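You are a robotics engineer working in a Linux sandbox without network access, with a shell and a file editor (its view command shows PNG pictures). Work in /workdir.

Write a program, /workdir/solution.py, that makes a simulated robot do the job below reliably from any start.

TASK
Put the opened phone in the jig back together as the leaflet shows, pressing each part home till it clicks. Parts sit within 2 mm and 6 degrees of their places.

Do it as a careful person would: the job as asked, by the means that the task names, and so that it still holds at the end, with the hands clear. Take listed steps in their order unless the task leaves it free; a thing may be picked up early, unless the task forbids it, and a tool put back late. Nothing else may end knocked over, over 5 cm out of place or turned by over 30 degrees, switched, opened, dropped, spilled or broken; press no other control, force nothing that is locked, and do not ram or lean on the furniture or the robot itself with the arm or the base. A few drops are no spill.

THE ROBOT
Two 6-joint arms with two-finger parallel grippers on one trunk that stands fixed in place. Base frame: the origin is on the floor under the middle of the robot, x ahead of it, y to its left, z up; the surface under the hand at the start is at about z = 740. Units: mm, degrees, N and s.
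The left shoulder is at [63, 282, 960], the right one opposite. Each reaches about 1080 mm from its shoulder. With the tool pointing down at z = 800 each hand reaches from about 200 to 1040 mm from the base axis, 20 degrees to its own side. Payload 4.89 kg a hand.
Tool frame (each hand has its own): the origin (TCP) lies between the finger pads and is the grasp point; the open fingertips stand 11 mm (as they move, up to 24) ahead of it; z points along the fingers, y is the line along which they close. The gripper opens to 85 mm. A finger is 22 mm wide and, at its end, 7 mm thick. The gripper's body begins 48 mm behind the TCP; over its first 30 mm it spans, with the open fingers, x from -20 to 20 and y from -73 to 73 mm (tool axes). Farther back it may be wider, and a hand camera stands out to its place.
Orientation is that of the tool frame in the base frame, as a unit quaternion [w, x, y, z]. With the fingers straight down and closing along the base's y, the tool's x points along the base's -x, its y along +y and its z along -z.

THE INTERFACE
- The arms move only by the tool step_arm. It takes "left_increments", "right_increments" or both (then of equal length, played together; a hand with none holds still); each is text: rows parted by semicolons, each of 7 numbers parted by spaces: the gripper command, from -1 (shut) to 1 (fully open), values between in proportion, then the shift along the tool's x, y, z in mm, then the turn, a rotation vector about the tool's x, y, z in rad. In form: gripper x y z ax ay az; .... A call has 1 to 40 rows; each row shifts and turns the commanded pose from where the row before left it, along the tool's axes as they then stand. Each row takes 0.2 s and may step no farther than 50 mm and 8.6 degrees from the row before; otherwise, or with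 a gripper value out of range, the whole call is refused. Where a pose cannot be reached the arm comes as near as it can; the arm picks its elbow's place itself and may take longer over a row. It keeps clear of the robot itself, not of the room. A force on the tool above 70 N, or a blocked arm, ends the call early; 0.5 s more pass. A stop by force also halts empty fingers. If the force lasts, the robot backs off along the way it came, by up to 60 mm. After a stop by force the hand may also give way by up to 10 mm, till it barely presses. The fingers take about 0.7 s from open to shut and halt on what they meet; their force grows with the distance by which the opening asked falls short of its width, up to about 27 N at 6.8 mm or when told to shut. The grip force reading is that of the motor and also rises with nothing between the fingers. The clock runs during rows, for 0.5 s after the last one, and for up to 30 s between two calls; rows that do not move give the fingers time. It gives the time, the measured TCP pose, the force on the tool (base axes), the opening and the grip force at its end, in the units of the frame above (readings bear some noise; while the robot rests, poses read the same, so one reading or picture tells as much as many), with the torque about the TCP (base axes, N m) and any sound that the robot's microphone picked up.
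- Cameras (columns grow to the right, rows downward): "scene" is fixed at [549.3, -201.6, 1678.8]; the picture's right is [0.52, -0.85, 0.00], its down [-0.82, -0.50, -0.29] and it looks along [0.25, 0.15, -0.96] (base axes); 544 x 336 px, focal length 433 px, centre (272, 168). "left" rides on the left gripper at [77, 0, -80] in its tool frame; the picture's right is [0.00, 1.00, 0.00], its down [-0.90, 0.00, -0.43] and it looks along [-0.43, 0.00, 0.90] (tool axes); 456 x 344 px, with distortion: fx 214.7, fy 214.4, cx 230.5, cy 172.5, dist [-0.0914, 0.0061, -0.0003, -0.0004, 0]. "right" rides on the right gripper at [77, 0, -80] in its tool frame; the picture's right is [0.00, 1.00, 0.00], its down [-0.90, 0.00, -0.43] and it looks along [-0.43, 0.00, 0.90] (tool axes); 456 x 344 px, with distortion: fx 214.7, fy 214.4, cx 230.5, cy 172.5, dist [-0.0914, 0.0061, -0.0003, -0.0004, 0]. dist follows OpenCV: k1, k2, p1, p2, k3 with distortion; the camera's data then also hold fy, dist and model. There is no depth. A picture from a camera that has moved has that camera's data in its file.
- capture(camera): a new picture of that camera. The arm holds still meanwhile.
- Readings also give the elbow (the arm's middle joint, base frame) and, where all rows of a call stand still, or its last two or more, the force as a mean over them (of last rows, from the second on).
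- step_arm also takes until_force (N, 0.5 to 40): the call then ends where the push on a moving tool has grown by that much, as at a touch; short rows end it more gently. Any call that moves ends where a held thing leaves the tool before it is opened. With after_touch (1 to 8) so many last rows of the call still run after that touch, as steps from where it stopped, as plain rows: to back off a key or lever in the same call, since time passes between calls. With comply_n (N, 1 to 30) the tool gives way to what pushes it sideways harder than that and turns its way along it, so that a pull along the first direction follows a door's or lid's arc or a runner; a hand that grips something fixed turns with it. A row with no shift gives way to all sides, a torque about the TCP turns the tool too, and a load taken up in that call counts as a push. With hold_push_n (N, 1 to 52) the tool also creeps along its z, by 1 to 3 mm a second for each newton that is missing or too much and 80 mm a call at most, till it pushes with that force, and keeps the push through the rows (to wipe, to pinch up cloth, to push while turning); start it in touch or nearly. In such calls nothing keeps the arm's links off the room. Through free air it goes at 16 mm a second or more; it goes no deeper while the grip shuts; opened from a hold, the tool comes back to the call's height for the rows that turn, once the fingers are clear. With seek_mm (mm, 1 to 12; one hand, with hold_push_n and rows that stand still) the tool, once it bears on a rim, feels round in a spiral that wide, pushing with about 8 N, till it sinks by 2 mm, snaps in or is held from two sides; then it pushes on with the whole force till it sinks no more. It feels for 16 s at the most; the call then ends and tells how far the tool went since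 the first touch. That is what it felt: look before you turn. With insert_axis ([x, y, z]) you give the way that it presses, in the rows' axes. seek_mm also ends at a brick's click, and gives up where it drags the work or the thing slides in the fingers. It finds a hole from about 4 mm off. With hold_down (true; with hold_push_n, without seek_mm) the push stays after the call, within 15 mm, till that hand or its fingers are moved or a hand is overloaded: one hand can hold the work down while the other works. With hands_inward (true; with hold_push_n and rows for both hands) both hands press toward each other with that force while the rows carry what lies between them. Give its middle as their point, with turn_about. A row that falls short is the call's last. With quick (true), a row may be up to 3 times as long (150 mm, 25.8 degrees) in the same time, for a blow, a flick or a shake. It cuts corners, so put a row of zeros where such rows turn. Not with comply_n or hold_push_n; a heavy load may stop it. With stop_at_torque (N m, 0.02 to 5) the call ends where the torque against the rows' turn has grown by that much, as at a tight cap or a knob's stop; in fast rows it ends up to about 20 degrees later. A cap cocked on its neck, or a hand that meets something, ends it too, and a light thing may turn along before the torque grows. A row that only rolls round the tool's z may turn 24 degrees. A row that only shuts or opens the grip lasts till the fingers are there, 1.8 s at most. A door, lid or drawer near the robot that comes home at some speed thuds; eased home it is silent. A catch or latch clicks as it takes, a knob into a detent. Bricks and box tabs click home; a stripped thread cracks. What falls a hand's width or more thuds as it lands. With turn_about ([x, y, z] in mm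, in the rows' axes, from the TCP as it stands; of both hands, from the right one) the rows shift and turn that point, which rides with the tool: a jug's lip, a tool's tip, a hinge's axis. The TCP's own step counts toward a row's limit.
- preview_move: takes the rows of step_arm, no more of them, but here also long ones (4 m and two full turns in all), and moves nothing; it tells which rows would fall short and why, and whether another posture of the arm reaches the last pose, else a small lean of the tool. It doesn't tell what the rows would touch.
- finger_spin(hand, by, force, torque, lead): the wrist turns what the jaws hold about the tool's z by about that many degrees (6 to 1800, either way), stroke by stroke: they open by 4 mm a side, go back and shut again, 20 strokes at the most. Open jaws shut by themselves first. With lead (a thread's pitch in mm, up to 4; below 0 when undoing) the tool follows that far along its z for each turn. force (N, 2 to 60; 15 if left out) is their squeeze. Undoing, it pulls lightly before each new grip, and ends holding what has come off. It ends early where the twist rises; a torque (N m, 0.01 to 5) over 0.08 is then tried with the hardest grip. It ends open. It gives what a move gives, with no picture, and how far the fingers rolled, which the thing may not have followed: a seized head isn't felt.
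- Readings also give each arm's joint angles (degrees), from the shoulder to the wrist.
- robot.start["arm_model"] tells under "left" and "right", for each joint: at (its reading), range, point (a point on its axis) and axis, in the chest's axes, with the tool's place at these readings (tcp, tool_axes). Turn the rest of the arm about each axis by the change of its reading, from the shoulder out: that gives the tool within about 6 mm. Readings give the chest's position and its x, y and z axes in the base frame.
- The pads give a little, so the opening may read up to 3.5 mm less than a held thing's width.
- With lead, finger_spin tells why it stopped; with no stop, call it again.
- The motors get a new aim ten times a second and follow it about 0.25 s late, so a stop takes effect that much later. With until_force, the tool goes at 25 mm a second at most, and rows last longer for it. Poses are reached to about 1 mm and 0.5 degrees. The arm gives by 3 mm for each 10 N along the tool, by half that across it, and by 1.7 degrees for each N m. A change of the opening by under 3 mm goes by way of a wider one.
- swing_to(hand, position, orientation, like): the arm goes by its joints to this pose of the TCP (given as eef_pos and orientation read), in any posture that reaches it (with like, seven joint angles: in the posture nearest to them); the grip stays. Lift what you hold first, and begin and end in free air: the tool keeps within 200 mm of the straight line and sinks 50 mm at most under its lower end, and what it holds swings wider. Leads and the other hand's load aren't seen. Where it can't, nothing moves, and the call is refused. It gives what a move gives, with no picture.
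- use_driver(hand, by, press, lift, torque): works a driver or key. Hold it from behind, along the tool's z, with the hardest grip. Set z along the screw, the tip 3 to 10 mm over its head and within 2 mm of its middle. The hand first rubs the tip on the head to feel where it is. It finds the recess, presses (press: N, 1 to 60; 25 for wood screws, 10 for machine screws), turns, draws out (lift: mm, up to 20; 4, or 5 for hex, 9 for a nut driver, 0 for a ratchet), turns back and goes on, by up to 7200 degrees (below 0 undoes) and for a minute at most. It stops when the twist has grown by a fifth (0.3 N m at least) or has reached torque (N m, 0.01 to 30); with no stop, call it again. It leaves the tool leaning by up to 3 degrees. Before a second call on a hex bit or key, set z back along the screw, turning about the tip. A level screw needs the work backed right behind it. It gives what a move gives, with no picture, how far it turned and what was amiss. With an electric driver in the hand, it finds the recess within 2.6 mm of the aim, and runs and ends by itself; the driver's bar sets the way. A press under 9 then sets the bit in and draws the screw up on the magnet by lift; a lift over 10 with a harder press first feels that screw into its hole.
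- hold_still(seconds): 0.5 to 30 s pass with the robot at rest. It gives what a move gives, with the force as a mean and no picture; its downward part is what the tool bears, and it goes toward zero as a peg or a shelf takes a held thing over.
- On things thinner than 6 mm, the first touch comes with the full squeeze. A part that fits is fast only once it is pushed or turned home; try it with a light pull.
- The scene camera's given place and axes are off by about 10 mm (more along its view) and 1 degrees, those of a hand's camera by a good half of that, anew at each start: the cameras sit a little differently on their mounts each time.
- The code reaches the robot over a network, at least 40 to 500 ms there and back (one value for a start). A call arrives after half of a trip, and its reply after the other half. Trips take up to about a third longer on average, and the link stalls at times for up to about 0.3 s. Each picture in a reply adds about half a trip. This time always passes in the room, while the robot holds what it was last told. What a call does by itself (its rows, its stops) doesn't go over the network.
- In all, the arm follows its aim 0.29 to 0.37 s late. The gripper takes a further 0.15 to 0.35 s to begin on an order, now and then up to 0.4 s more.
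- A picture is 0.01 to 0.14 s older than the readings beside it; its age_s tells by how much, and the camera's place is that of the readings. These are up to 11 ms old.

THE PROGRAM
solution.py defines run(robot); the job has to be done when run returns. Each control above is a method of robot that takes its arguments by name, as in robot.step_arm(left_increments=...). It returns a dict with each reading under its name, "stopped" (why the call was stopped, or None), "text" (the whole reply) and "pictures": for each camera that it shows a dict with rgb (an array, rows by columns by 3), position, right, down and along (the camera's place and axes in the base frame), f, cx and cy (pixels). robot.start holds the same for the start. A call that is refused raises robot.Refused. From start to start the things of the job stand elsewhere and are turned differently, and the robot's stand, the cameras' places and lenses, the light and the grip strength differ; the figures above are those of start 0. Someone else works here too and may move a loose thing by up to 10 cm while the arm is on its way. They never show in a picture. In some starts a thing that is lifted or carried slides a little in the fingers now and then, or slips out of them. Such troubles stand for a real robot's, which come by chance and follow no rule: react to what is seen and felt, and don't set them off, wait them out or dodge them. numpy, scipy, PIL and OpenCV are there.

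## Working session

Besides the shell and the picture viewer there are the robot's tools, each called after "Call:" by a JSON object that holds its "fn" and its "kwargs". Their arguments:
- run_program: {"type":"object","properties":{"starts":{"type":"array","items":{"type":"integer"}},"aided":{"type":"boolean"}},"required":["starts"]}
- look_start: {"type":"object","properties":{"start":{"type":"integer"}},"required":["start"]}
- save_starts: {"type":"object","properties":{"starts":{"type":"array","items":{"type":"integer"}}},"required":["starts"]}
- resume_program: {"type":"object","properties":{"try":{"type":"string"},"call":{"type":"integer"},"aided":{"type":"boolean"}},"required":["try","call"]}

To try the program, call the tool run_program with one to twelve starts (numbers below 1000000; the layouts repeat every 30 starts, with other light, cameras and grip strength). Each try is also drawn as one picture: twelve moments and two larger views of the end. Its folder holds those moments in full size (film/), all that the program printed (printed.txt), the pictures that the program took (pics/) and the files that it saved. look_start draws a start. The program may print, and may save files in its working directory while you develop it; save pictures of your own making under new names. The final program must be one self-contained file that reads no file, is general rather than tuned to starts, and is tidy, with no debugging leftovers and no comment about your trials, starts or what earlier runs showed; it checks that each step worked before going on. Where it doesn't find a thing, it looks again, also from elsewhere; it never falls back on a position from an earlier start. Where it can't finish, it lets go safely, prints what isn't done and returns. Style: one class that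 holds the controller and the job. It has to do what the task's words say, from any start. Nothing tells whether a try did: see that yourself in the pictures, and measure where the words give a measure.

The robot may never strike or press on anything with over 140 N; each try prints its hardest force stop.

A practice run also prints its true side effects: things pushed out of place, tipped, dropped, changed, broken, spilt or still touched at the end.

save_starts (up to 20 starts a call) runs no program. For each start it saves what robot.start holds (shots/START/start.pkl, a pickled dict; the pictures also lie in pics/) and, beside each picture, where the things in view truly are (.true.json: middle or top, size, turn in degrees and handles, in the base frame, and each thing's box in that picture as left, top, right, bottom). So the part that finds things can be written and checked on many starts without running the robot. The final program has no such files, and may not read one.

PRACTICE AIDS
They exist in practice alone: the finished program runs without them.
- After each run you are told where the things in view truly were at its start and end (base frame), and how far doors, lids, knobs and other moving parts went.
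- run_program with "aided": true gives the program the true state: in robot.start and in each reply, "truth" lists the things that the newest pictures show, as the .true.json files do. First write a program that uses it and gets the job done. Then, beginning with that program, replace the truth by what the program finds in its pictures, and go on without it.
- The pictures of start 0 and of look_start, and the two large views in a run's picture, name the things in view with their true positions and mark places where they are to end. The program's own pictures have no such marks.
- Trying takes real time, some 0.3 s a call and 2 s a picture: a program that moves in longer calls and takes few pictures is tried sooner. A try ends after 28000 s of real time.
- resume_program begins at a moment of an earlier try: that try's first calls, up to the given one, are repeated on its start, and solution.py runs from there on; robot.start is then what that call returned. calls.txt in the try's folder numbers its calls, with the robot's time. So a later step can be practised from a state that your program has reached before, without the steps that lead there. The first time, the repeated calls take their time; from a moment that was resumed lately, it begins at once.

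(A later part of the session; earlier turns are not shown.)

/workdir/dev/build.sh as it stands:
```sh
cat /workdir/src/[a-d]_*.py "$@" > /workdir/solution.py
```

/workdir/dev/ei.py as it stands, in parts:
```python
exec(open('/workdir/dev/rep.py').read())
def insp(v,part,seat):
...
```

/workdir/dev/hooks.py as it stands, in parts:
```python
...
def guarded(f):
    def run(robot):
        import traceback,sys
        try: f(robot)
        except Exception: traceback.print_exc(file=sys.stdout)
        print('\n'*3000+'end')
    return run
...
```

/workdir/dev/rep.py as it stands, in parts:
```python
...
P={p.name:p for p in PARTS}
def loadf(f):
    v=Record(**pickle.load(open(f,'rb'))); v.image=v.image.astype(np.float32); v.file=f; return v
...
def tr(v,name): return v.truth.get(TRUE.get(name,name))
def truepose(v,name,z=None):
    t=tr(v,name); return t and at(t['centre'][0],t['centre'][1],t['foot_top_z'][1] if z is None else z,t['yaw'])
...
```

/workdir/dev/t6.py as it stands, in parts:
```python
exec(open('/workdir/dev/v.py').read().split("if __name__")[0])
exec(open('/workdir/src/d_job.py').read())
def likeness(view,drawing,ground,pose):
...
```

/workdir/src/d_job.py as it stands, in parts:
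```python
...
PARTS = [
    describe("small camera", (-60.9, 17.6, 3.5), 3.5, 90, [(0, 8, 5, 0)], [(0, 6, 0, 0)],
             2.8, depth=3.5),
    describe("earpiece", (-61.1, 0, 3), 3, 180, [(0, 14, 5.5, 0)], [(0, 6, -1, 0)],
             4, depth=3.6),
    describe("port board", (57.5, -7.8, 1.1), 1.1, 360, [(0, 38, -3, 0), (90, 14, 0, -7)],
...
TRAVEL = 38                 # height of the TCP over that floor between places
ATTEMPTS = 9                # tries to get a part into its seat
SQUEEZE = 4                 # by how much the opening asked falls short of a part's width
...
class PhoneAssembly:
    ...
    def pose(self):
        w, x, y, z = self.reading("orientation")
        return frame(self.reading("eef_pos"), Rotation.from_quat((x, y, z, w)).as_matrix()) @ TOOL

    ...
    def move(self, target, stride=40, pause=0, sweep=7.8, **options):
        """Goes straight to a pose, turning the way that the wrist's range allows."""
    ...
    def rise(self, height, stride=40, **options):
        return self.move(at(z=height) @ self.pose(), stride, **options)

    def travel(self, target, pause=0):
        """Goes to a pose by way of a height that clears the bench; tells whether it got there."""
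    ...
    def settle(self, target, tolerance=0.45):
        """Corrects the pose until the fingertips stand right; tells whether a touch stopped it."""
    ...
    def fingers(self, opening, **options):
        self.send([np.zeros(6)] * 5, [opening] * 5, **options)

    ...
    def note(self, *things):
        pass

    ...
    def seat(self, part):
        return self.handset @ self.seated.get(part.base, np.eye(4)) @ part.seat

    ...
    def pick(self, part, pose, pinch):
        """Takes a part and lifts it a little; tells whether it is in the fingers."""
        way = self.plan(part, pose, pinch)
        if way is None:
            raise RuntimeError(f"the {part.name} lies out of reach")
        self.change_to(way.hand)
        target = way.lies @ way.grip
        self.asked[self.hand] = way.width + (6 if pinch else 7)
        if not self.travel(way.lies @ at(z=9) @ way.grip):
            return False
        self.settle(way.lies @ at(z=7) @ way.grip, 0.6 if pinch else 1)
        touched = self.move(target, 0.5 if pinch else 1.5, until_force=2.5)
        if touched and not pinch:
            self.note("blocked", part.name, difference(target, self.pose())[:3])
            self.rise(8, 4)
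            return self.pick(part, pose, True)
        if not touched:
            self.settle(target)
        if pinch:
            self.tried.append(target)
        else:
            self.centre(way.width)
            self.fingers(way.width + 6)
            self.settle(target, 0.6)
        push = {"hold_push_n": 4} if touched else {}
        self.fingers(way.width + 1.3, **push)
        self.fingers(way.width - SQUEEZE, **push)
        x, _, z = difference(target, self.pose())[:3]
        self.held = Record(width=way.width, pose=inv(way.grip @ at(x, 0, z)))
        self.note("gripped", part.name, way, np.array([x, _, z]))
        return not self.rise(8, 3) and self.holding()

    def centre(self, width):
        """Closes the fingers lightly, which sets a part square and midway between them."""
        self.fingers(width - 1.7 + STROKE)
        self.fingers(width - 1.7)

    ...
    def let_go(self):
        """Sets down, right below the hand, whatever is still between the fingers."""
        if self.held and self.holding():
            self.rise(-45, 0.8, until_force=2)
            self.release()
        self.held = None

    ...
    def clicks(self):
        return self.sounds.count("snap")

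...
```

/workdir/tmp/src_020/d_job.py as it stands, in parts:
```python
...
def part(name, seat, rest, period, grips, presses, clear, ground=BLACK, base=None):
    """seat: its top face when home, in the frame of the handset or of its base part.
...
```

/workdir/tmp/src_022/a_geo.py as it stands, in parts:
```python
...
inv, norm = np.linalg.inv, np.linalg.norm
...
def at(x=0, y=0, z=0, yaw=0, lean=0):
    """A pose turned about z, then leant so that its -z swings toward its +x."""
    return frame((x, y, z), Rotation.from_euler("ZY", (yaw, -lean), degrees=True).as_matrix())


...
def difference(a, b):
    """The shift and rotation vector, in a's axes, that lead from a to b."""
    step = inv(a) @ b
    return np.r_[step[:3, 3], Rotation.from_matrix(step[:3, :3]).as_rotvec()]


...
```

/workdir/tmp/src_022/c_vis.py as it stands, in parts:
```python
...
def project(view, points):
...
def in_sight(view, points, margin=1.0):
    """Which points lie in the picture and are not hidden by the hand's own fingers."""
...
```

View /workdir/tmp/a.png

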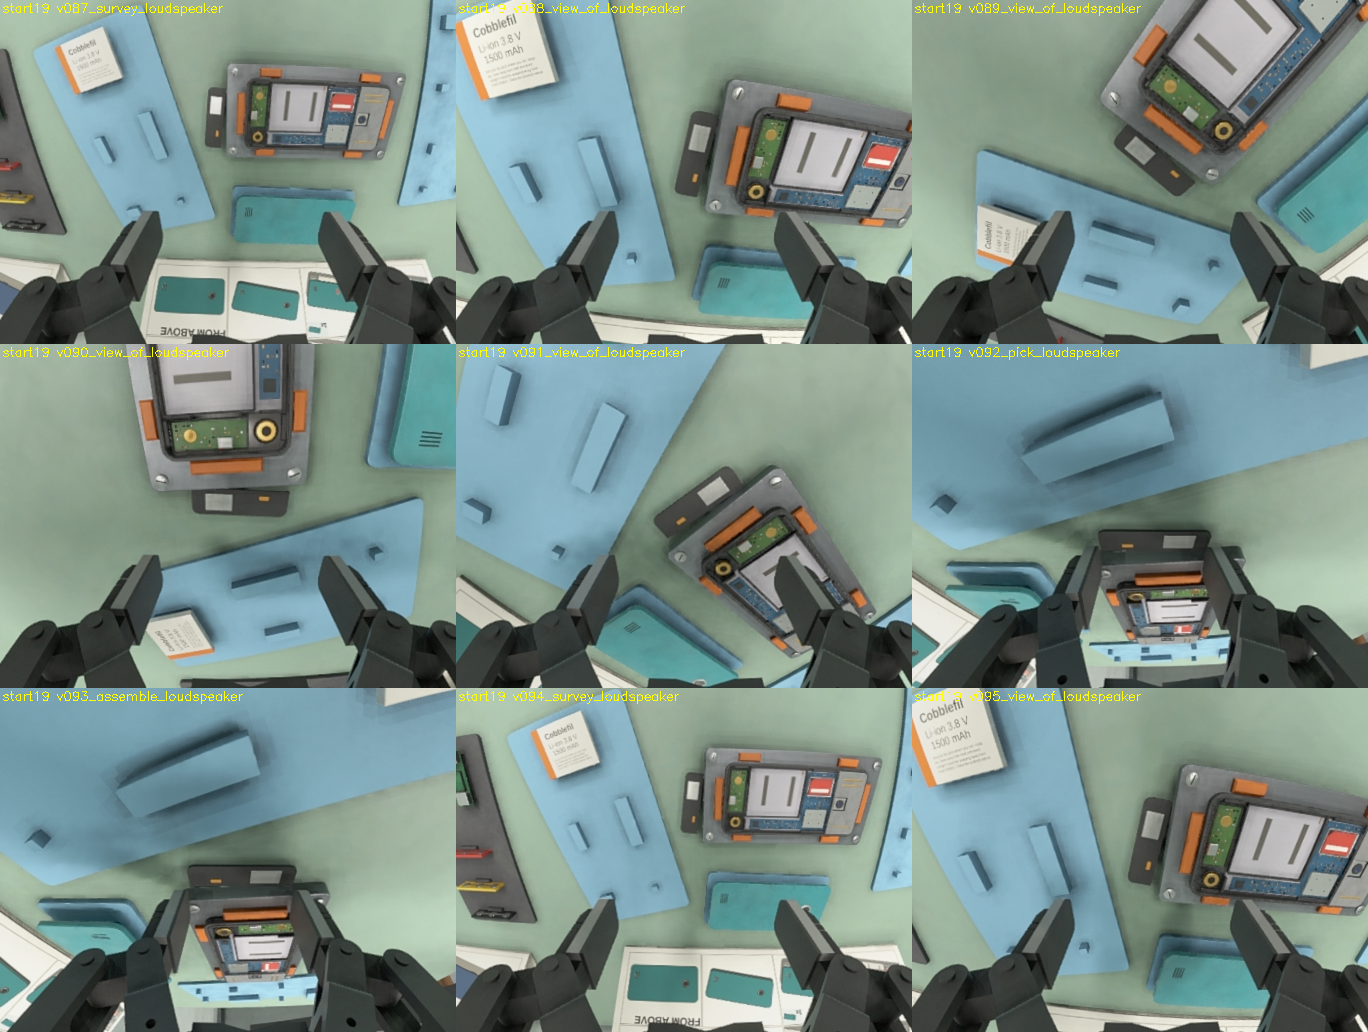

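```bash
cd /workdir && cp -r src tmp/src_023 && python3 - <<'E'
s=open('src/d_job.py').read()
def sub(a,b,n=1):
    global s
    assert s.count(a)==n,(a,s.count(a))
    s=s.replace(a,b)
a=s.index("        self.asked[self.hand] = way.width + (6 if pinch else 7)"); b=s.index("        push = {\"hold_push_n\": 4}")
s=s[:a]+'''        self.asked[self.hand] = way.width + (6 if pinch else 7)
        self.tried += [target] * pinch
        touched = (not self.travel(way.lies @ at(z=9) @ way.grip)
                   or self.settle(way.lies @ at(z=7) @ way.grip, 0.6 if pinch else 1)
                   or self.move(target, 0.5 if pinch else 1.5, until_force=2.5)
                   or self.settle(target))
        if touched and (not pinch or difference(target, self.pose())[2] > part.depth + 1):
            self.note("blocked", part.name, difference(target, self.pose())[:3])
            self.rise(8, 4)
            return not pinch and self.pick(part, pose, True)
        if not pinch:
            self.centre(way.width)
            self.fingers(way.width + 6)
            self.settle(target, 0.6)
'''+s[b:]
sub('ATTEMPTS = 9 ','ATTEMPTS = 14')
open('src/d_job.py','w').write(s)
E
cat > dev/x8.py <<'E'
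class Y(Logged):
    rng=None; dropping=False; done=(); faked=0
    def send(self,steps,openings=None,**k):
        if self.dropping and len(steps)>=3 and norm(steps[0][:2])>8:
            self.dropping=False; i=int(self.rng.integers(0,len(steps))); a=self.asked[self.hand]
            steps=(list(steps)+[np.zeros(6)]*3)[:i+3]; print('  DROP %d'%i)
            super().send(steps,[a]*i+[a+10]*3); self.fingers(a); return True
        return super().send(steps,openings,**k)
    def put(self,part):
        if part.name not in self.done: self.done+=(part.name,); self.dropping=True
        try: return super().put(part)
        finally: self.dropping=False
    def assemble(self,part):
        try: super().assemble(part)
        except RuntimeError as e:
            print('  GAVE UP',e); self.let_go()
            self.seated[part.name]=inv(self.handset)@self.seat(part)
            while self.clicks()-self.sounds.count('pop')<len(self.seated): self.sounds.append('snap'); self.nsound+=1
            if part.name=='main board':
                for p in PARTS:
                    if p.base: self.skip+=(p.name,)
    skip=()
    def find(self,part):
        if part.name in self.skip: raise RuntimeError('skipped')
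        return super().find(part)
def run(robot):
    j=Y(robot); j.rng=np.random.default_rng(int(abs(robot.start['left_eef_pos'][0])*10)); j.run()
run=guarded(run)
ATTEMPTS=7
E
sh dev/build.sh dev/hooks.py dev/x8.py && python3 -c "import solution"; df -h /workdir | tail -1; du -sh runs
```

```text
/dev/vda        252G  4.3G   77G   6% /
2.9G	runs
```

Call:
{"fn": "run_program", "kwargs": {"starts": [26,27,28,29,0,5,8,1], "aided": true}}

```text
start 26: the program ran to its end; ended at 1887 s after 1041 calls; force stops 0; side effects: none; picture: runs/024_start26/film.png
truly, at the start (base frame, mm): green port board middle [900.0, -243.0, 755.0], turned -54.0 degrees; blue main board middle [583.0, 94.0, 754.0], turned 56.0 degrees; large shield can middle [623.0, 27.0, 753.0], turned -34.0 degrees; small shield can middle [656.0, 80.0, 753.0], turned -34.0 degrees; large camera middle [675.0, 224.0, 755.0], turned -34.0 degrees; sim card middle [968.0, -196.0, 753.0], turned -54.0 degrees; grey camera cover middle [633.0, 172.0, 752.0], turned -34.0 degrees; black loudspeaker middle [865.0, -194.0, 753.0], turned -54.0 degrees; orange-tipped battery middle [816.0, -267.0, 756.0], turned 126.0 degrees; teal back cover middle [851.0, 38.0, 758.0], turned -20.0 degrees; blue parts rest middle [637.0, 128.0, 746.0], turned -34.0 degrees; blue parts rest middle [885.0, -217.0, 746.0], turned -54.0 degrees; charger board middle [967.0, -313.0, 757.0], turned -45.0 degrees; level display middle [996.0, -362.0, 756.0], turned -45.0 degrees; open handset middle [742.0, -50.0, 754.0], turned -45.0 degrees; black parts rest middle [1039.0, -276.0, 746.0], turned -45.0 degrees
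truly, at the end (base frame, mm): 



























































































































































































































































































































































































































































































































































































































































































































































































































































































































































































































































































































































































































































































































































































































































































































































































































































































































































































































































































































































































































































































































































































































































































































































































































































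




































































































































end

start 27: the program ran to its end; ended at 2582 s after 1449 calls; force stops 0; side effects: none; picture: runs/024_start27/film.png
truly, at the start (base frame, mm): earpiece middle [618.0, 61.0, 755.0], turned -65.0 degrees; green port board middle [894.0, -212.0, 755.0], turned -58.0 degrees; blue main board middle [503.0, 81.0, 754.0], turned 25.0 degrees; large shield can middle [502.0, 4.0, 753.0], turned -65.0 degrees; small shield can middle [557.0, 31.0, 753.0], turned -65.0 degrees; large camera middle [649.0, 144.0, 755.0], turned -65.0 degrees; sim card middle [964.0, -170.0, 753.0], turned -58.0 degrees; grey camera cover middle [586.0, 122.0, 752.0], turned -65.0 degrees; black loudspeaker middle [862.0, -161.0, 753.0], turned -58.0 degrees; orange-tipped battery middle [808.0, -231.0, 756.0], turned 122.0 degrees; teal back cover middle [842.0, 45.0, 758.0], turned -45.0 degrees; blue parts rest middle [567.0, 82.0, 746.0], turned -65.0 degrees; open handset middle [742.0, -50.0, 754.0], turned -45.0 degrees; blue parts rest middle [842.0, 45.0, 749.0], turned -45.0 degrees; blue parts rest middle [880.0, -186.0, 746.0], turned -58.0 degrees
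truly, at the end (base frame, mm): earpiece middle [670.0, 29.0, 742.0], turned 152.0 degrees; green port board middle [778.0, -96.0, 755.0], turned -44.0 degrees; blue main board middle [739.0, -46.0, 754.0], turned -45.0 degrees; large shield can middle [738.0, -22.0, 757.0], turned -10.0 degrees; small shield can middle [721.0, -31.0, 758.0], turned 126.0 degrees; large camera middle [673.0, 96.0, 747.0], turned -28.0 degrees; grey camera cover middle [706.0, -13.0, 757.0], turned -45.0 degrees; black loudspeaker middle [810.0, -117.0, 747.0], turned 135.0 degrees; orange-tipped battery middle [751.0, -69.0, 756.0], turned -45.0 degrees; teal back cover middle [743.0, -49.0, 758.0], turned -45.0 degrees



















































































































































































































































































































































































































































































































































































































































































































































































































































































































































































































































































































































































































































































































































































































































































































































































































































































































































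












































































































































































































































































































































































































































































































































































































































































































































































































































end

start 28: the program ran to its end; ended at 2021 s after 1281 calls; force stops 0; side effects: none; picture: runs/024_start28/film.png
truly, at the start (base frame, mm): green port board middle [899.0, -196.0, 755.0], turned -33.0 degrees; blue main board middle [549.0, 88.0, 754.0], turned 64.0 degrees; large shield can middle [598.0, 27.0, 753.0], turned -26.0 degrees; small shield can middle [623.0, 83.0, 753.0], turned -26.0 degrees; large camera middle [623.0, 228.0, 755.0], turned -26.0 degrees; sim card middle [945.0, -128.0, 753.0], turned -33.0 degrees; grey camera cover middle [588.0, 172.0, 752.0], turned -26.0 degrees; black loudspeaker middle [849.0, -164.0, 753.0], turned -33.0 degrees; orange-tipped battery middle [829.0, -250.0, 756.0], turned 147.0 degrees; teal back cover middle [814.0, 73.0, 758.0], turned -50.0 degrees; blue parts rest middle [599.0, 129.0, 746.0], turned -26.0 degrees; blue parts rest middle [814.0, 73.0, 749.0], turned -50.0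 degrees; open handset middle [742.0, -50.0, 754.0], turned -45.0 degrees
truly, at the end (base frame, mm): earpiece middle [688.0, 33.0, 742.0], turned -53.0 degrees; green port board middle [778.0, -96.0, 755.0], turned -44.0 degrees; blue main board middle [739.0, -45.0, 754.0], turned -45.0 degrees; large shield can middle [738.0, -22.0, 755.0], turned -43.0 degrees; small shield can middle [626.0, 77.0, 750.0], turned -14.0 degrees; large camera middle [711.0, -17.0, 756.0], turned 44.0 degrees; sim card middle [934.0, -125.0, 751.0], turned -33.0 degrees; grey camera cover middle [706.0, -13.0, 757.0], turned -45.0 degrees; black loudspeaker middle [818.0, -122.0, 742.0], turned 142.0 degrees; teal back cover middle [742.0, -49.0, 758.0], turned -45.0 degrees






















































































































































































































































































































































































































































































































































































































































































































































































































































































































































































































































































































































































































































































































































































































































































































































































































































































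









































































































































































































































































































































































































































































































































































































































































































































































































































































































end

start 29: the program ran to its end; ended at 1681 s after 1015 calls; force stops 0; side effects: none; picture: runs/024_start29/film.png
truly, at the start (base frame, mm): green port board middle [915.0, -207.0, 755.0], turned -46.0 degrees; blue main board middle [560.0, 104.0, 754.0], turned 50.0 degrees; large shield can middle [593.0, 33.0, 753.0], turned -40.0 degrees; small shield can middle [631.0, 82.0, 753.0], turned -40.0 degrees; large camera middle [664.0, 223.0, 755.0], turned -40.0 degrees; sim card middle [975.0, -151.0, 753.0], turned -46.0 degrees; grey camera cover middle [617.0, 176.0, 752.0], turned -40.0 degrees; black loudspeaker middle [873.0, -164.0, 753.0], turned -46.0 degrees; orange-tipped battery middle [834.0, -243.0, 756.0], turned 134.0 degrees; teal back cover middle [848.0, 3.0, 758.0], turned -64.0 degrees; blue parts rest middle [617.0, 132.0, 746.0], turned -40.0 degrees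; open handset middle [742.0, -50.0, 754.0], turned -45.0 degrees; phone leaflet middle [967.0, 155.0, 873.0], turned -47.0 degrees
truly, at the end (base frame, mm): green port board middle [777.0, -96.0, 755.0], turned -44.0 degrees; blue main board middle [739.0, -46.0, 754.0], turned -45.0 degrees; large shield can middle [672.0, 9.0, 748.0], turned -45.0 degrees; small shield can middle [652.0, 44.0, 741.0], turned -35.0 degrees; large camera middle [711.0, -18.0, 756.0], turned -45.0 degrees; sim card middle [716.0, -44.0, 755.0], turned -44.0 degrees; grey camera cover middle [706.0, -13.0, 757.0], turned -45.0 degrees; black loudspeaker middle [783.0, -91.0, 757.0], turned -45.0 degrees; orange-tipped battery middle [751.0, -69.0, 756.0], turned -45.0 degrees; teal back cover middle [743.0, -50.0, 758.0], turned -45.0 degrees

















































































































































































































































































































































































































































































































































































































































































































































































































































































































































































































































































































































































































































































































































































































































































































































































































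














































































































































































































































































































































































































































































































































































































































































































































































































































































































































































end

start 0: the program ran to its end; ended at 2179 s after 1021 calls; force stops 0; side effects: none; picture: runs/024_start0/film.png
truly, at the start (base frame, mm): earpiece middle [708.0, 107.0, 755.0], turned -47.0 degrees; green port board middle [933.0, -166.0, 755.0], turned -43.0 degrees; blue main board middle [592.0, 90.0, 754.0], turned 43.0 degrees; large shield can middle [615.0, 16.0, 753.0], turned -47.0 degrees; small shield can middle [659.0, 59.0, 753.0], turned -47.0 degrees; large camera middle [711.0, 195.0, 755.0], turned -47.0 degrees; sim card middle [991.0, -108.0, 753.0], turned -43.0 degrees; grey camera cover middle [659.0, 154.0, 752.0], turned -47.0 degrees; black loudspeaker middle [890.0, -125.0, 753.0], turned -43.0 degrees; orange-tipped battery middle [855.0, -206.0, 756.0], turned 137.0 degrees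; teal back cover middle [840.0, 30.0, 758.0], turned -36.0 degrees; open handset middle [742.0, -50.0, 754.0], turned -45.0 degrees; blue parts rest middle [653.0, 111.0, 746.0], turned -47.0 degrees; phone leaflet middle [959.0, 162.0, 873.0], turned -40.0 degrees; blue parts rest middle [913.0, -144.0, 746.0], turned -43.0 degrees; blue parts rest middle [840.0, 30.0, 749.0], turned -36.0 degrees
truly, at the end (base frame, mm): coin motor middle [946.0, -65.0, 755.0], turned -43.0 degrees; green port board middle [933.0, -166.0, 755.0], turned -43.0 degrees; small shield can middle [684.0, 5.0, 754.0], turned -36.0 degrees; sim card middle [991.0, -108.0, 753.0], turned -43.0 degrees; black loudspeaker middle [890.0, -125.0, 753.0], turned -43.0 degrees; orange-tipped battery middle [855.0, -206.0, 756.0], turned 137.0 degrees; teal back cover middle [742.0, -49.0, 758.0], turned -44.0 degrees














































































































































































































































































































































































































































































































































































































































































































































































































































































































































































































































































































































































































































































































































































































































































































































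

















































































































































































































































































































































































































































































































































































































































































































































































































































































































































































































































end

start 5: the program ran to its end; ended at 2199 s after 1284 calls; force stops 0; side effects: none; picture: runs/024_start5/film.png
truly, at the start (base frame, mm): earpiece middle [597.0, 72.0, 755.0], turned -29.0 degrees; green port board middle [901.0, -211.0, 755.0], turned -49.0 degrees; blue main board middle [493.0, 19.0, 754.0], turned 61.0 degrees; large shield can middle [538.0, -44.0, 753.0], turned -29.0 degrees; small shield can middle [566.0, 12.0, 753.0], turned -29.0 degrees; large camera middle [573.0, 156.0, 755.0], turned -29.0 degrees; sim card middle [964.0, -159.0, 753.0], turned -49.0 degrees; grey camera cover middle [536.0, 101.0, 752.0], turned -29.0 degrees; black loudspeaker middle [861.0, -165.0, 753.0], turned -49.0 degrees; orange-tipped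 battery middle [818.0, -242.0, 756.0], turned 131.0 degrees; teal back cover middle [858.0, 39.0, 758.0], turned -43.0 degrees; blue parts rest middle [544.0, 58.0, 746.0], turned -29.0 degrees; phone leaflet middle [945.0, 188.0, 873.0], turned -43.0 degrees; blue parts rest middle [882.0, -187.0, 746.0], turned -49.0 degrees; open handset middle [742.0, -50.0, 754.0], turned -45.0 degrees; charger board middle [967.0, -313.0, 757.0], turned -45.0 degrees
truly, at the end (base frame, mm): green port board middle [828.0, -142.0, 745.0], turned -49.0 degrees; large shield can middle [538.0, -44.0, 753.0], turned -29.0 degrees; small shield can middle [566.0, 12.0, 753.0], turned -29.0 degrees; sim card middle [964.0, -154.0, 753.0], turned -49.0 degrees; grey camera cover middle [668.0, 12.0, 748.0], turned -45.0 degrees; teal back cover middle [742.0, -50.0, 758.0], turned -46.0 degrees

























































































































































































































































































































































































































































































































































































































































































































































































































































































































































































































































































































































































































































































































































































































































































































































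






































































































































































































































































































































































































































































































































































































































































































































































































































































































































































































































end

start 8: the program ran to its end; ended at 1967 s after 1289 calls; force stops 0; side effects: none; picture: runs/024_start8/film.png
truly, at the start (base frame, mm): earpiece middle [623.0, 74.0, 755.0], turned -70.0 degrees; small camera middle [673.0, 96.0, 755.0], turned -70.0 degrees; green port board middle [918.0, -191.0, 755.0], turned -55.0 degrees; blue main board middle [510.0, 103.0, 754.0], turned 20.0 degrees; large shield can middle [502.0, 26.0, 753.0], turned -70.0 degrees; small shield can middle [560.0, 49.0, 753.0], turned -70.0 degrees; large camera middle [660.0, 154.0, 755.0], turned -70.0 degrees; sim card middle [986.0, -145.0, 753.0], turned -55.0 degrees; grey camera cover middle [596.0, 137.0, 752.0], turned -70.0 degrees; black loudspeaker middle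 [883.0, -141.0, 753.0], turned -55.0 degrees; orange-tipped battery middle [832.0, -213.0, 756.0], turned 125.0 degrees; teal back cover middle [811.0, 37.0, 758.0], turned -37.0 degrees; phone leaflet middle [907.0, 231.0, 873.0], turned -48.0 degrees; blue parts rest middle [574.0, 99.0, 746.0], turned -70.0 degrees; open handset middle [742.0, -50.0, 754.0], turned -45.0 degrees; blue parts rest middle [811.0, 37.0, 749.0], turned -37.0 degrees
truly, at the end (base frame, mm): earpiece middle [682.0, 13.0, 752.0], turned -53.0 degrees; green port board middle [778.0, -96.0, 755.0], turned -44.0 degrees; blue main board middle [739.0, -46.0, 754.0], turned -45.0 degrees; large shield can middle [738.0, -22.0, 755.0], turned -44.0 degrees; small shield can middle [667.0, -13.0, 751.0], turned -58.0 degrees; large camera middle [717.0, -5.0, 756.0], turned -122.0 degrees; sim card middle [716.0, -44.0, 755.0], turned -40.0 degrees; grey camera cover middle [707.0, -13.0, 758.0], turned -45.0 degrees; black loudspeaker middle [784.0, -91.0, 757.0], turned -45.0 degrees; orange-tipped battery middle [752.0, -69.0, 756.0], turned -45.0 degrees; teal back cover middle [743.0, -50.0, 760.0], turned -45.0 degrees

















































































































































































































































































































































































































































































































































































































































































































































































































































































































































































































































































































































































































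














































































































































































































































































































































































































































































































































































































































































































































































































































































































































































































































































































































































































































































































































































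end

start 1: the program ran to its end; ended at 2356 s after 1331 calls; force stops 0; side effects: none; picture: runs/024_start1/film.png
truly, at the start (base frame, mm): earpiece middle [620.0, 113.0, 755.0], turned -28.0 degrees; small camera middle [642.0, 162.0, 755.0], turned -28.0 degrees; green port board middle [899.0, -220.0, 755.0], turned -44.0 degrees; blue main board middle [517.0, 57.0, 754.0], turned 62.0 degrees; large shield can middle [564.0, -5.0, 753.0], turned -28.0 degrees; small shield can middle [591.0, 51.0, 753.0], turned -28.0 degrees; large camera middle [594.0, 196.0, 755.0], turned -28.0 degrees; sim card middle [958.0, -163.0, 753.0], turned -44.0 degrees; grey camera cover middle [558.0, 140.0, 752.0], turned -28.0 degrees; black loudspeaker middle [856.0, -178.0, 753.0], turned -44.0 degrees; orange-tipped battery middle [819.0, -259.0, 756.0], turned 136.0 degrees; teal back cover middle [847.0, 16.0, 758.0], turned -44.0 degrees; blue parts rest middle [567.0, 97.0, 746.0], turned -28.0 degrees; open handset middle [742.0, -50.0, 754.0], turned -45.0 degrees; phone leaflet middle [988.0, 137.0, 873.0], turned -48.0 degrees; blue parts rest middle [879.0, -198.0, 746.0], turned -44.0 degrees
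truly, at the end (base frame, mm): earpiece middle [674.0, 31.0, 742.0], turned -38.0 degrees; small camera middle [712.0, 6.0, 755.0], turned 46.0 degrees; green port board middle [809.0, -122.0, 748.0], turned -81.0 degrees; blue main board middle [739.0, -45.0, 754.0], turned -45.0 degrees; large shield can middle [603.0, -27.0, 741.0], turned 108.0 degrees; small shield can middle [655.0, 4.0, 741.0], turned -47.0 degrees; large camera middle [710.0, -18.0, 756.0], turned 46.0 degrees; sim card middle [716.0, -44.0, 755.0], turned -48.0 degrees; grey camera cover middle [662.0, 20.0, 742.0], turned -45.0 degrees; black loudspeaker middle [783.0, -90.0, 757.0], turned -45.0 degrees; orange-tipped battery middle [783.0, -150.0, 750.0], turned -140.0 degrees; teal back cover middle [780.0, -21.0, 753.0], turned -47.0 degrees

























































































































































































































































































































































































































































































































































































































































































































































































































































































































































































































































































































































































































































































































































































































































































































































































































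






































































































































































































































































































































































































































































































































































































































































































































































































































































































































































end
```

```bash
cd /workdir; cat > dev/sum3.py <<'E'
"""drop runs: one line per part"""
import sys,re,glob
D={}
for d in sorted(sum((glob.glob('/workdir/runs/%s*'%a) for a in sys.argv[1].split(',')),[])):
    txt='\n'.join(l.rstrip() for l in open(d+'/printed.txt') if l.strip()); blocks=re.split(r'\n(?===)',txt)
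    if 'Traceback' in txt: print(d,txt[txt.index('Traceback'):][-500:])
    for b in blocks[1:]:
        ls=b.split('\n'); name=ls[0][3:].split(' t ')[0]; o=[]; first=None; began=False
        for l in ls[1:]:
            l=l.strip(); w=l.split()[0]; N=[[float(x) for x in g.split()] for g in re.findall(r'\[([-\d\. e+]*)\]',l)]; t=re.findall(r'tilt (\d+)',l)
            if w=='DROP': began=True
            if not began and w!='GAVE': continue
            if w=='true':
                s='(%.0f,%.0f,%.0f t%s z%.0f)'%(*N[0],t[0],N[1][0]) if N else '(?)'
                if s!=first: o.append(s)
                first=s
            elif w=='inspected': o.append('i')
            elif w=='HEARD': o.append(l[7:l.index(']')].replace("'",'').replace('snap','*'))
            elif w=='slid': o.append('S')
            elif w=='pressed': o.append('P')
            elif w=='measured': o.append('m' if sum(map(float,re.findall(r'[mq](-?\d\.\d+)',l)))>1.22 else '.')
            elif w=='gripped': o.append('G')
            elif w=='blocked': o.append('B')
            elif w=='survey': o.append('/')
            elif w=='over': o.append('>' + (t[-1] if t and int(t[-1])>4 else ''))
            elif w=='GAVE': o.append(' FAIL '+l.split()[-1])
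            elif w in('STOPPED','Not','turned'): o.append(w)
            elif w=='done': o.append(' OFF' if 'False' in l else ' ok')
        D.setdefault(name,[]).append('  %-3s'%d.split('start')[-1]+re.sub(r'm+','m',re.sub(r'[./]{4,}','~',''.join(o))))
n=f=0
for k,v in D.items():
    n+=len(v); f+=sum('FAIL' in x or 'OFF' in x for x in v)
    if len(sys.argv)<3 or k in sys.argv[2:] or sys.argv[2]=='bad':
        print(k); print('\n'.join(x for x in v if len(sys.argv)<3 or sys.argv[2]!='bad' or not x.endswith(' ok')))
print(f,'of',n)
E
python3 dev/sum3.py 024
```

```text
small camera
  0  (-136,131,-2 t180 z-8)~mB/mG>166i~ FAIL found
  1  (-123,44,55 t0 z-13)~mG>6i*Pi ok
  26 (-93,49,78 t0 z-13)/mB/mG>i*Pi ok
  27 (-109,29,-53 t0 z-13)/mG>i*Pi ok
  28 (?)/.mB(-82,28,179 t0 z-3)/mSTOPPEDG(-83,29,-172 t0 z-3)/mGSTOPPED(-83,30,-175 t0 z-3)/mB/mGSTOPPED(-83,30,-177 t0 z-3)/mG>5i*Pi ok
  29 (-154,103,22 t0 z-13)/mB/mG>5i*Pi ok
  5  (-121,25,61 t0 z-13)/mG>6i*Pi ok
  8  (-78,29,-163 t180 z-3)~ FAIL found
earpiece
  0  (-126,76,-10 t0 z-8)/mB/mB/mB/mG>7i*Sii ok
  1  (-106,8,7 t0 z-13)/.mB/mB/mB/mB/mB/mB FAIL home
  26 (-86,25,8 t0 z-3)/mG(?)/.mB(-86,25,8 t0 z-3)/..mB(?)/mB/mB(-86,25,8 t0 z-3)/mB FAIL home
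  27 (-107,4,-163 t180 z-13)/.mB/mB/mB/mB/mB/mG FAIL home
  28 (-97,20,-8 t0 z-13)/mB/mB/mB/mB/.mB/m.B FAIL home
  29 (-168,75,5 t0 z-8)/mG(?)/mB/mB(-168,75,5 t0 z-8)/mB(?)/mB(-168,75,5 t0 z-8)/mB(?) FAIL home
  5  (-47,-0,176 t180 z0)/.mG(-46,-0,175 t180 z0)/mG/mB/mB/mB/.mG(-46,-2,175 t180 z0) FAIL home
  8  (-87,1,-8 t0 z-3)/.mB/mB/mB/mB/mB/mB FAIL home
port board
  0   FAIL found
  1  (96,-4,-36 t26 z-13)~ FAIL found
  26 (139,-16,-4 t0 z-13)/mG>i*Pi ok
  27 (161,-11,42 t0 z2)/.mG>i*Pi ok
  28 (57,-8,8 t0 z1)/miSi*Sii ok
  29 (121,-1,-4 t0 z-13)/mGSTOPPED(121,0,-4 t0 z-13)/mG(120,1,0 t1 z-7)/mG>i*Pi ok
  5  (178,-6,-4 t57 z-8)~ FAIL found
  8  (64,-11,-12 t14 z1)/miSTOPPEDGSTOPPED(58,-8,3 t0 z1)/mBB/mi*Pi ok
coin motor
  0   FAIL found
  1  (117,54,-142 t180 z-13)~ FAIL found
  26 (?)/mG>i*Pi ok
  27 (99,42,-117 t90 z-15)~ FAIL found
  28 (76,29,-29 t0 z-3)/mB/mB/mB/mB/mG>i*Pi ok
  29 (56,21,-45 t0 z1)/mi*Pi ok
  5  (?)/mG(151,79,-27 t0 z-8)/mB/mG>11i*Pi ok
  8  (97,35,100 t180 z-13)~ FAIL found
main board
  0  (-67,-1,29 t13 z-8)/mG>i*Pi ok
  1  (-105,-33,49 t5 z-14)/mG>i*Pi ok
  26 (-75,2,36 t11 z-8)/mG>i*Pi ok
  27 (-142,-42,40 t8 z-17)/mB/mG>i*Pi ok
  28 (-210,-32,98 t0 z0)/mBGSTOPPED(-209,-31,97 t0 z0)/mBG>i*Pi ok
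  29 (-150,-6,62 t0 z1)/mG>i*Pi ok
  5  (-101,-51,50 t7 z-13)/./mG>iPPSiPPSiPPSiPPSmSTOPPEDG(-6,1,0 t2 z1)/miPPSiPPSiPPSiPPSBG>iPPSiPPSiPPSiPPSmSTOPPEDG(-6,-1,-1 t1 z1)/miPPSiPPSiPPSiPPSBG>iPPSiPPSiPPSiPPSmG(-6,0,0 t1 z1) FAIL home
  8  (-266,-55,63 t0 z0)/mG>i*Pi ok
small can
  0  (-80,-3,9 t27 z-3)~ FAIL found
  1  (-97,-28,7 t0 z-13)~ FAIL found
  26 (-108,-7,-123 t180 z-13)~ FAIL found
  27  FAIL found
  28 (-172,7,31 t64 z-8)~ FAIL found
  29 (-130,2,10 t0 z-13)~ FAIL found
  5   FAIL skipped
  8  (-80,-26,-13 t0 z-3)/.mBG(-80,-26,-13 t0 z3)/mBB(-79,-26,-13 t0 z-3)/mBG/mBB/mBG(-80,-27,-13 t0 z3)/mBB(-79,-28,-13 t0 z-3) FAIL home
large can
  0  (-23,14,1 t0 z2)/mi*Sii ok
  1  (-114,-83,153 t180 z-13)~ FAIL found
  26 (-105,-16,9 t8 z-13)/mB/mB/mG>i*Pi ok
  27 (-40,2,-1 t0 z3)/mG>iPSi*Pi ok
  28 (-117,-27,14 t0 z-13)/mG>i*Pi ok
  29 (-91,-8,0 t44 z-13)~ FAIL found
  5   FAIL skipped
  8  (-154,-72,-16 t0 z-13)/.mG>i*Pi ok
large camera
  0  (-45,0,-85 t0 z2)/..mi*Pi ok
  1  (-227,53,34 t0 z-8)/mG>i*Pi ok
  26 (-224,133,22 t0 z-8)/mG>i*Pi ok
  27 (-152,54,17 t180 z-8)~ FAIL found
  28 (-204,74,43 t0 z0)/mG>i*Pi ok
  29 (-146,68,42 t0 z-13)/..mG>i*Pi ok
  5   FAIL skipped
  8  (-50,13,-73 t177 z1)~ FAIL found
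sim card
  0   FAIL found
  1  (-22,-16,-4 t0 z3)/mi*Sii ok
  26 (153,27,-4 t14 z-13)/mG>i*Pi ok
  27 (32,3,7 t0 z0)/mBG/mBG/mBG(32,3,8 t0 z0)/mBG/mBG(32,6,9 t0 z0)/mBG(33,6,9 t0 z0) FAIL home
  28 (189,83,11 t34 z-8)/mB(189,83,12 t34 z-8)/mB/mB/mB/mB/mB FAIL home
  29 (136,54,-9 t17 z-13)/mG>i*Pi ok
  5   FAIL skipped
  8  (192,84,-8 t0 z-8)/mGSTOPPED(192,86,-8 t0 z-8)/mG>i*Sii ok
camera cover
  0  (-57,2,0 t0 z4)/miSi*Pi ok
  1  (-216,5,13 t0 z-8)/mGSTOPPED(-106,-8,0 t1 z-13)~ FAIL found
  26 (?)/mG>i*Pi ok
  27 (-207,9,-16 t15 z-8)/mG(-52,-0,-0 t2 z11)pop/mG(-52,1,-0 t1 z11)/mimSimPPPSiSiSG(-48,7,14 t6 z1)/mG>i*Pi okPPPPPPPPPPPPPP FAIL again
  28 (-219,38,16 t0 z-8)/mG>i*Pi ok
  29 (-169,44,2 t5 z-5)/mG>i*Pi ok
  5  (-96,-10,0 t28 z-14)~ FAIL found
  8  (-152,15,-9 t22 z-12)/mG>iPP*Ppopi ok*PpopP*PpopP*PpopPPPPP*PpopP FAIL again
loudspeaker
  0   FAIL found
  1  (166,-11,0 t0 z-2)/mG>i*Pi ok
  26 (?)/mG>i*Pi ok
  27 (95,-0,180 t142 z-13)~ FAIL found
  28 (104,2,-174 t180 z-13)~ FAIL found
  29 (123,7,9 t0 z-13)/mG>i*Pi ok
  5  (115,5,-4 t0 z-13)/mG>i*Pi ok
  8  (81,3,0 t21 z-5)/mG>i*Pi ok
battery
  0   FAIL found
  1  (90,-40,-65 t20 z-13)/mGSTOPPED(100,-43,-95 t19 z-13)/.mB/..m.B/.m.STOPPEDG/..mim.PPPSi..PPPSi..PPPSi.B~ FAIL found
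  26 (?)/mG>i*Pi ok
  27  FAIL again
  28 (88,-33,-60 t20 z-13)/mG>i*Pi ok
  29 (160,-58,137 t11 z-11)/mG>i*Pi ok
  5  
  8  
back cover
  0  (0,10,0 t4 z0)/mG>i*Pi ok
  1  (7,47,-2 t19 z-13)~ FAIL found
  26 (?)~m.GSTOPPED/mG>i*Pi ok
  27 (3,126,-0 t0 z3)/mG>i*Pi ok
  28 (-7,46,0 t18 z-13)~m.G>i*Pi ok
  29 (27,80,-14 t4 z1)/mG>i*Pi ok
  5  (11,58,-2 t16 z-13)/mGSTOPPED(0,-1,-1 t0 z4)/mi*Pi ok
  8  (1,7,0 t3 z2)/mG>i*Ppopi ok*Ppop*PpopPPPPP*Ppop*PpopP*Ppop*Ppop*PpopPP*PpopPP FAIL again
47 of 104
```

```bash
cd /workdir && cat > dev/blk.sh <<'E'
awk -v p="== $2" 'index($0,"== ")==1{f=(index($0,p)==1)} f&&NF' /workdir/runs/$1/printed.txt | sed -n '/DROP/,$p' | grep -v "^  survey\|^  LOST" | tr -s ' ' | cut -c1-150 | head -${3:-14}
E
for a in "024_start1 earpiece" "024_start29 earpiece" "024_start8 earpiece" ; do echo "## $a"; sh dev/blk.sh $a 16; done; echo; sh dev/blk.sh 024_start27 "sim card" 14;  echo; sh dev/blk.sh 024_start29 "small can" 12; echo; sh dev/blk.sh 024_start1 "camera cover" 20
```

```text
## 024_start1 earpiece
 DROP 2
 true [-105.84 7.59 7.03] tilt 0 z [-13. -10.]
 measured m0.49 q0.68 tilt 32 g3 [-201.1 29.69 -14.8 17.07] true [ 71.25 -49.21 -7.19] tilt 0 z [-13. -10.]
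 measured m0.60 q0.91 tilt 15 g3 [ 4.4 -0.41 0.28 -0.07] true [-109.38 7.87 6.84] tilt 0 z [-13. -10.]
 measured m0.60 q0.72 tilt 25 g3 [ 4.42 -0.07 0.02 -2.35] true [-104.88 4.15 6.35] tilt 0 z [-13. -10.]
 blocked earpiece [ 3.79 -1. 4.74]
 true [-105.84 7.59 7.03] tilt 0 z [-13. -10.]
 measured m0.60 q0.91 tilt 16 g3 [ 4.4 -0.81 0.22 -0.33] true [-109.29 7.82 7.02] tilt 0 z [-13. -10.]
 measured m0.60 q0.67 tilt 22 g3 [ 4.37 -0.73 0.12 -1.09] true [-106.25 6.68 6.65] tilt 0 z [-13. -10.]
 blocked earpiece [ 2.82 -0.15 5.77]
 true [-105.84 7.59 7.03] tilt 0 z [-13. -10.]
 measured m0.60 q0.91 tilt 16 g3 [ 4.4 -1.05 0.42 -0.21] true [-109.24 8.17 7.05] tilt 0 z [-13. -10.]
 measured m0.60 q0.72 tilt 22 g3 [ 4.48 -0.73 -0.21 -0.93] true [-106.55 6.52 7.4 ] tilt 0 z [-13. -10.]
 blocked earpiece [ 4.16 -0.54 9.2 ]
 true [-105.84 7.59 7.03] tilt 0 z [-13. -10.]
 measured m0.61 q0.91 tilt 16 g3 [ 4.68 -0.73 -0.35 -0.42] true [-109.1 7.43 7.25] tilt 0 z [-13. -10.]
## 024_start29 earpiece
 DROP 0
 true [-167.71 75.04 5.04] tilt 0 z [-8. -5.]
 measured m0.63 q0.91 tilt 15 g3 [ 4.19 -0.11 0.67 0.12] true -
 measured m0.63 q0.81 tilt 24 g3 [ 4.22 -0.04 0.45 -0.45] true [-160.1 73.69 5.12] tilt 0 z [-8. -5.]
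 gripped right 14.0 yaw 135 lean 40 [2.2 0.17 1.83] op 9.5 0.5 true -
 true -
 measured m0.62 q0.91 tilt 16 g3 [ 4.39 0.1 0.25 -0.12] true -
 measured m0.62 q0.78 tilt 24 g3 [ 4.34 0.02 0.35 -0.91] true [-160.98 72.25 5.48] tilt 0 z [-8. -5.]
 blocked earpiece [2.33 1.53 5.26]
 true -
 measured m0.62 q0.91 tilt 17 g3 [ 5. -0.51 -0.1 -0.1 ] true -
 measured m0.62 q0.80 tilt 23 g3 [ 4.97 -0.33 -0.25 -0.48] true [-160.87 74.1 4.06] tilt 0 z [-8. -5.]
 blocked earpiece [ 2.89 -1.42 9.07]
 true [-167.71 75.04 5.04] tilt 0 z [-8. -5.]
 measured m0.63 q0.91 tilt 16 g3 [30.32 -0.35 -0.09 -0.05] true -
 measured m0.63 q0.80 tilt 20 g3 [30.28 -0.29 -0.01 -0.03] true [-188.11 75.26 4.59] tilt 0 z [-8. -5.]
## 024_start8 earpiece
 DROP 2
 true [-86.82 1.24 -7.9 ] tilt 0 z [-3. 0.]
 measured m0.39 q0.55 tilt 13 g3 [-173.74 6.45 -22.37 157.16] true [ -85.27 -26.37 -166.42] tilt 0 z [-3. 0.]
 measured m0.62 q0.91 tilt 14 g3 [30.68 -0.3 -0.1 -0.11] true [-114.38 1.31 -7.7 ] tilt 0 z [-3. 0.]
 measured m0.62 q0.74 tilt 26 g3 [30.57 -0.26 0.22 -1.35] true [-106.68 -1.19 -7.3 ] tilt 0 z [-3. 0.]
 blocked earpiece [ 2.16 -0.07 4.92]
 true [-86.82 1.24 -7.9 ] tilt 0 z [-3. 0.]
 measured m0.61 q0.91 tilt 15 g3 [ 4.93 -0.43 0.31 -0.01] true [-89.14 1.67 -7.84] tilt 0 z [-3. 0.]
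 measured m0.61 q0.76 tilt 24 g3 [ 4.98 -0.14 -0.15 -1.14] true [-84.53 -0.39 -7.52] tilt 0 z [-3. 0.]
 blocked earpiece [2.83 0.32 6.37]
 true [-86.82 1.24 -7.9 ] tilt 0 z [-3. 0.]
 measured m0.61 q0.82 tilt 14 g3 [31. -0.47 0.26 2.26] true [-114.53 6.38 -10.13] tilt 0 z [-3. 0.]
 measured m0.61 q0.73 tilt 24 g3 [31.03 -0.25 -0.2 0.7 ] true [-108.22 2.96 -8.71] tilt 0 z [-3. 0.]
 blocked earpiece [ 2.75 -0.44 7.13]
 true [-86.82 1.24 -7.9 ] tilt 0 z [-3. 0.]
 measured m0.61 q0.91 tilt 15 g3 [ 5.04 -0.07 0.29 -0.12] true [-89.2 1.16 -7.92] tilt 0 z [-3. 0.]

 DROP 5
 true [31.65 2.71 6.98] tilt 0 z [0. 1.]
 measured m0.76 q1.00 tilt 0 g3 [31.65 3.46 0.67 7.58] true [-0.1 -0.75 -0.6 ] tilt 0 z [0. 1.]
 blocked sim card [-0.39 -0.16 4.88]
 gripped right 15.0 yaw -38 lean 20 [ 0.95 -1.13 2.83] op 10.8 0.4 true [-0.08 0.37 -0.48] tilt 0 z [0. 1.]
 true [31.65 2.71 6.98] tilt 0 z [0. 1.]
 measured m0.80 q1.00 tilt 1 g3 [31.79 3.27 0.81 7.42] true [-0.21 -0.52 -0.44] tilt 0 z [0. 1.]
 blocked sim card [-0.39 0.15 4.79]
 gripped right 22.0 yaw 52 lean 20 [1.12 1.26 3.11] op 17.8 0.8 true [ 1.24 1.09 -0.24] tilt 0 z [0. 1.]
 true [31.65 2.71 6.98] tilt 0 z [0. 1.]
 measured m0.78 q1.00 tilt 1 g3 [31.71 3.63 0.73 7.6 ] true [-0.18 -0.92 -0.62] tilt 0 z [0. 1.]
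 blocked sim card [-1.34 -0.12 4.87]
 gripped right 15.0 yaw 143 lean 20 [ 2.57 -1.48 4.14] op 10.9 0.9 true [-0.21 -2.44 0.24] tilt 0 z [0. 1.]
 true [31.65 2.71 7.98] tilt 0 z [0. 1.]

 DROP 1
 true [-130.19 2.23 10.04] tilt 0 z [-13. -11.]
 measured m0.37 q0.29 tilt 1 g5 [ 41.44 -22.37 -0.41 90.18] true [ 25.07 171.3 -80.15] tilt 0 z [-13. -11.]
 measured m0.37 q0.39 tilt 7 g0 [ 46.33 -43.9 10.85 -0.47] true [-177.67 46.87 10.18] tilt 0 z [-13. -11.]
 measured m0.36 q0.35 tilt 20 g0 [ 46.63 32.98 10.71 177.68] true [ 177.25 28.28 -168.19] tilt 0 z [-13. -11.]
 measured m0.36 q0.40 tilt 25 g4 [45.86 34.86 6.62 2.97] true [-176.23 -13.58 8.84] tilt 0 z [-13. -11.]
 measured m0.33 q0.36 tilt 24 g0 [ 45.71 -40.07 1.16 14.32] true [-144.28 85.3 -1.99] tilt 0 z [-13. -11.]
 measured m0.37 q0.49 tilt 19 g0 [-44.66 37.81 -0.07 -2.16] true [-85.28 -32.82 11.86] tilt 0 z [-13. -11.]
 measured m0.50 q0.48 tilt 8 g5 [340.25 -47.76 8.29 -2.74] true [-471.79 29.4 12.24] tilt 0 z [-13. -11.]
 measured m0.54 q0.49 tilt 3 g5 [340.84 -5.34 7.55 -2. ] true [-471.4 -8.36 11.95] tilt 0 z [-13. -11.]
 measured m0.40 q0.44 tilt 1 g0 [-49.13 -44. 10.82 -1.6 ] true [-82.55 44.35 11.63] tilt 0 z [-13. -11.]
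 GAVE UP the small can was not found

 DROP 1
 true [-216.15 4.71 13.03] tilt 0 z [-8. -4.]
 measured m0.49 q0.92 tilt 1 g0 [-216.52 4.7 -5.23 13.2 ] true [ 0.34 -0.09 -0.16] tilt 0 z [-8. -4.]
 measured m0.49 q0.88 tilt 0 g0 [-216.49 4.47 -4.55 13.39] true [ 0.4 0.14 -0.36] tilt 0 z [-8. -4.]
 gripped right 61.4 yaw -31 lean 20 [-0.32 0.05 0.75] op 61.5 15.2 true [ 0.48 0.16 -0.69] tilt 1 z [-8. -3.]
 STOPPED stopped in row 5 (right hand): the held thing left the tool; the commanded pose is now the measured one
 true [-105.84 -7.97 0.03] tilt 1 z [-13. -9.]
 measured m0.25 q0.21 tilt 7 g3 [ 350.81 83.97 -0.43 -173.18] true [461.65 37.75 172.81] tilt 1 z [-13. -9.]
 GAVE UP the camera cover was not found
```

```bash
cd /workdir && cat > dev/vl.py <<'E'
"""best logged view of a lost part:  vl.py run:part ..."""
exec(open('/workdir/dev/rep.py').read())
ims=[]
for a in sys.argv[2:]:
    run,name=a.split(':'); fs=sorted(glob.glob('/workdir/runs/%s/v*_%s.pkl'%(run,name.replace(' ','_'))))
    fs=fs[[i for i,f in enumerate(fs) if '_assemble_' in f][0]:]; vs=[loadf(f) for f in fs]
    best=None
    for v in vs:
        T=truepose(v,name)
        if T is None or not in_sight(v,T[:3,3],6): continue
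        d=norm(v.camera[:3,3]-T[:3,3])**2/(v.camera[2,3]-T[2,3])
        if best is None or d<best[0]: best=d,v,T
    if best is None: print(a,'none'); continue
    d,v,T=best; h=int(max(22,1.5*P[name].radius*215/d)); u,w=project(v,T[:3,3])
    im=cv2.resize(cv2.getRectSubPix(v.image,(2*h,2*h),(round(u)+.5,round(w)+.5)),(300,300),interpolation=cv2.INTER_CUBIC)[...,::-1]
    im=np.ascontiguousarray((255*(np.clip(im,0,255)/255.)**0.85).astype(np.uint8)); cv2.putText(im,'%s %s t%d d%d'%(run[9:],name,tr(v,name)['tilt'],d),(2,12),0,0.45,(0,255,255),1); ims.append(im)
cols=int(sys.argv[1])
while len(ims)%cols: ims.append(ims[0]*0)
cv2.imwrite('/workdir/tmp/a.png',np.vstack([np.hstack(ims[i:i+cols]) for i in range(0,len(ims),cols)]))
E
R=024_start; python3 dev/vl.py 5 "${R}0:small camera" "${R}8:small camera" "${R}27:earpiece" "${R}5:earpiece" "${R}1:port board" "${R}5:port board" "${R}1:coin motor" "${R}27:coin motor" "${R}0:small can" "${R}1:small can" "${R}26:small can" "${R}28:small can" "${R}1:large can" "${R}29:large can" "${R}27:large camera" "${R}5:camera cover" "${R}27:loudspeaker" "${R}28:loudspeaker" "${R}1:back cover" "${R}1:battery"
```

```text
(no output)
```

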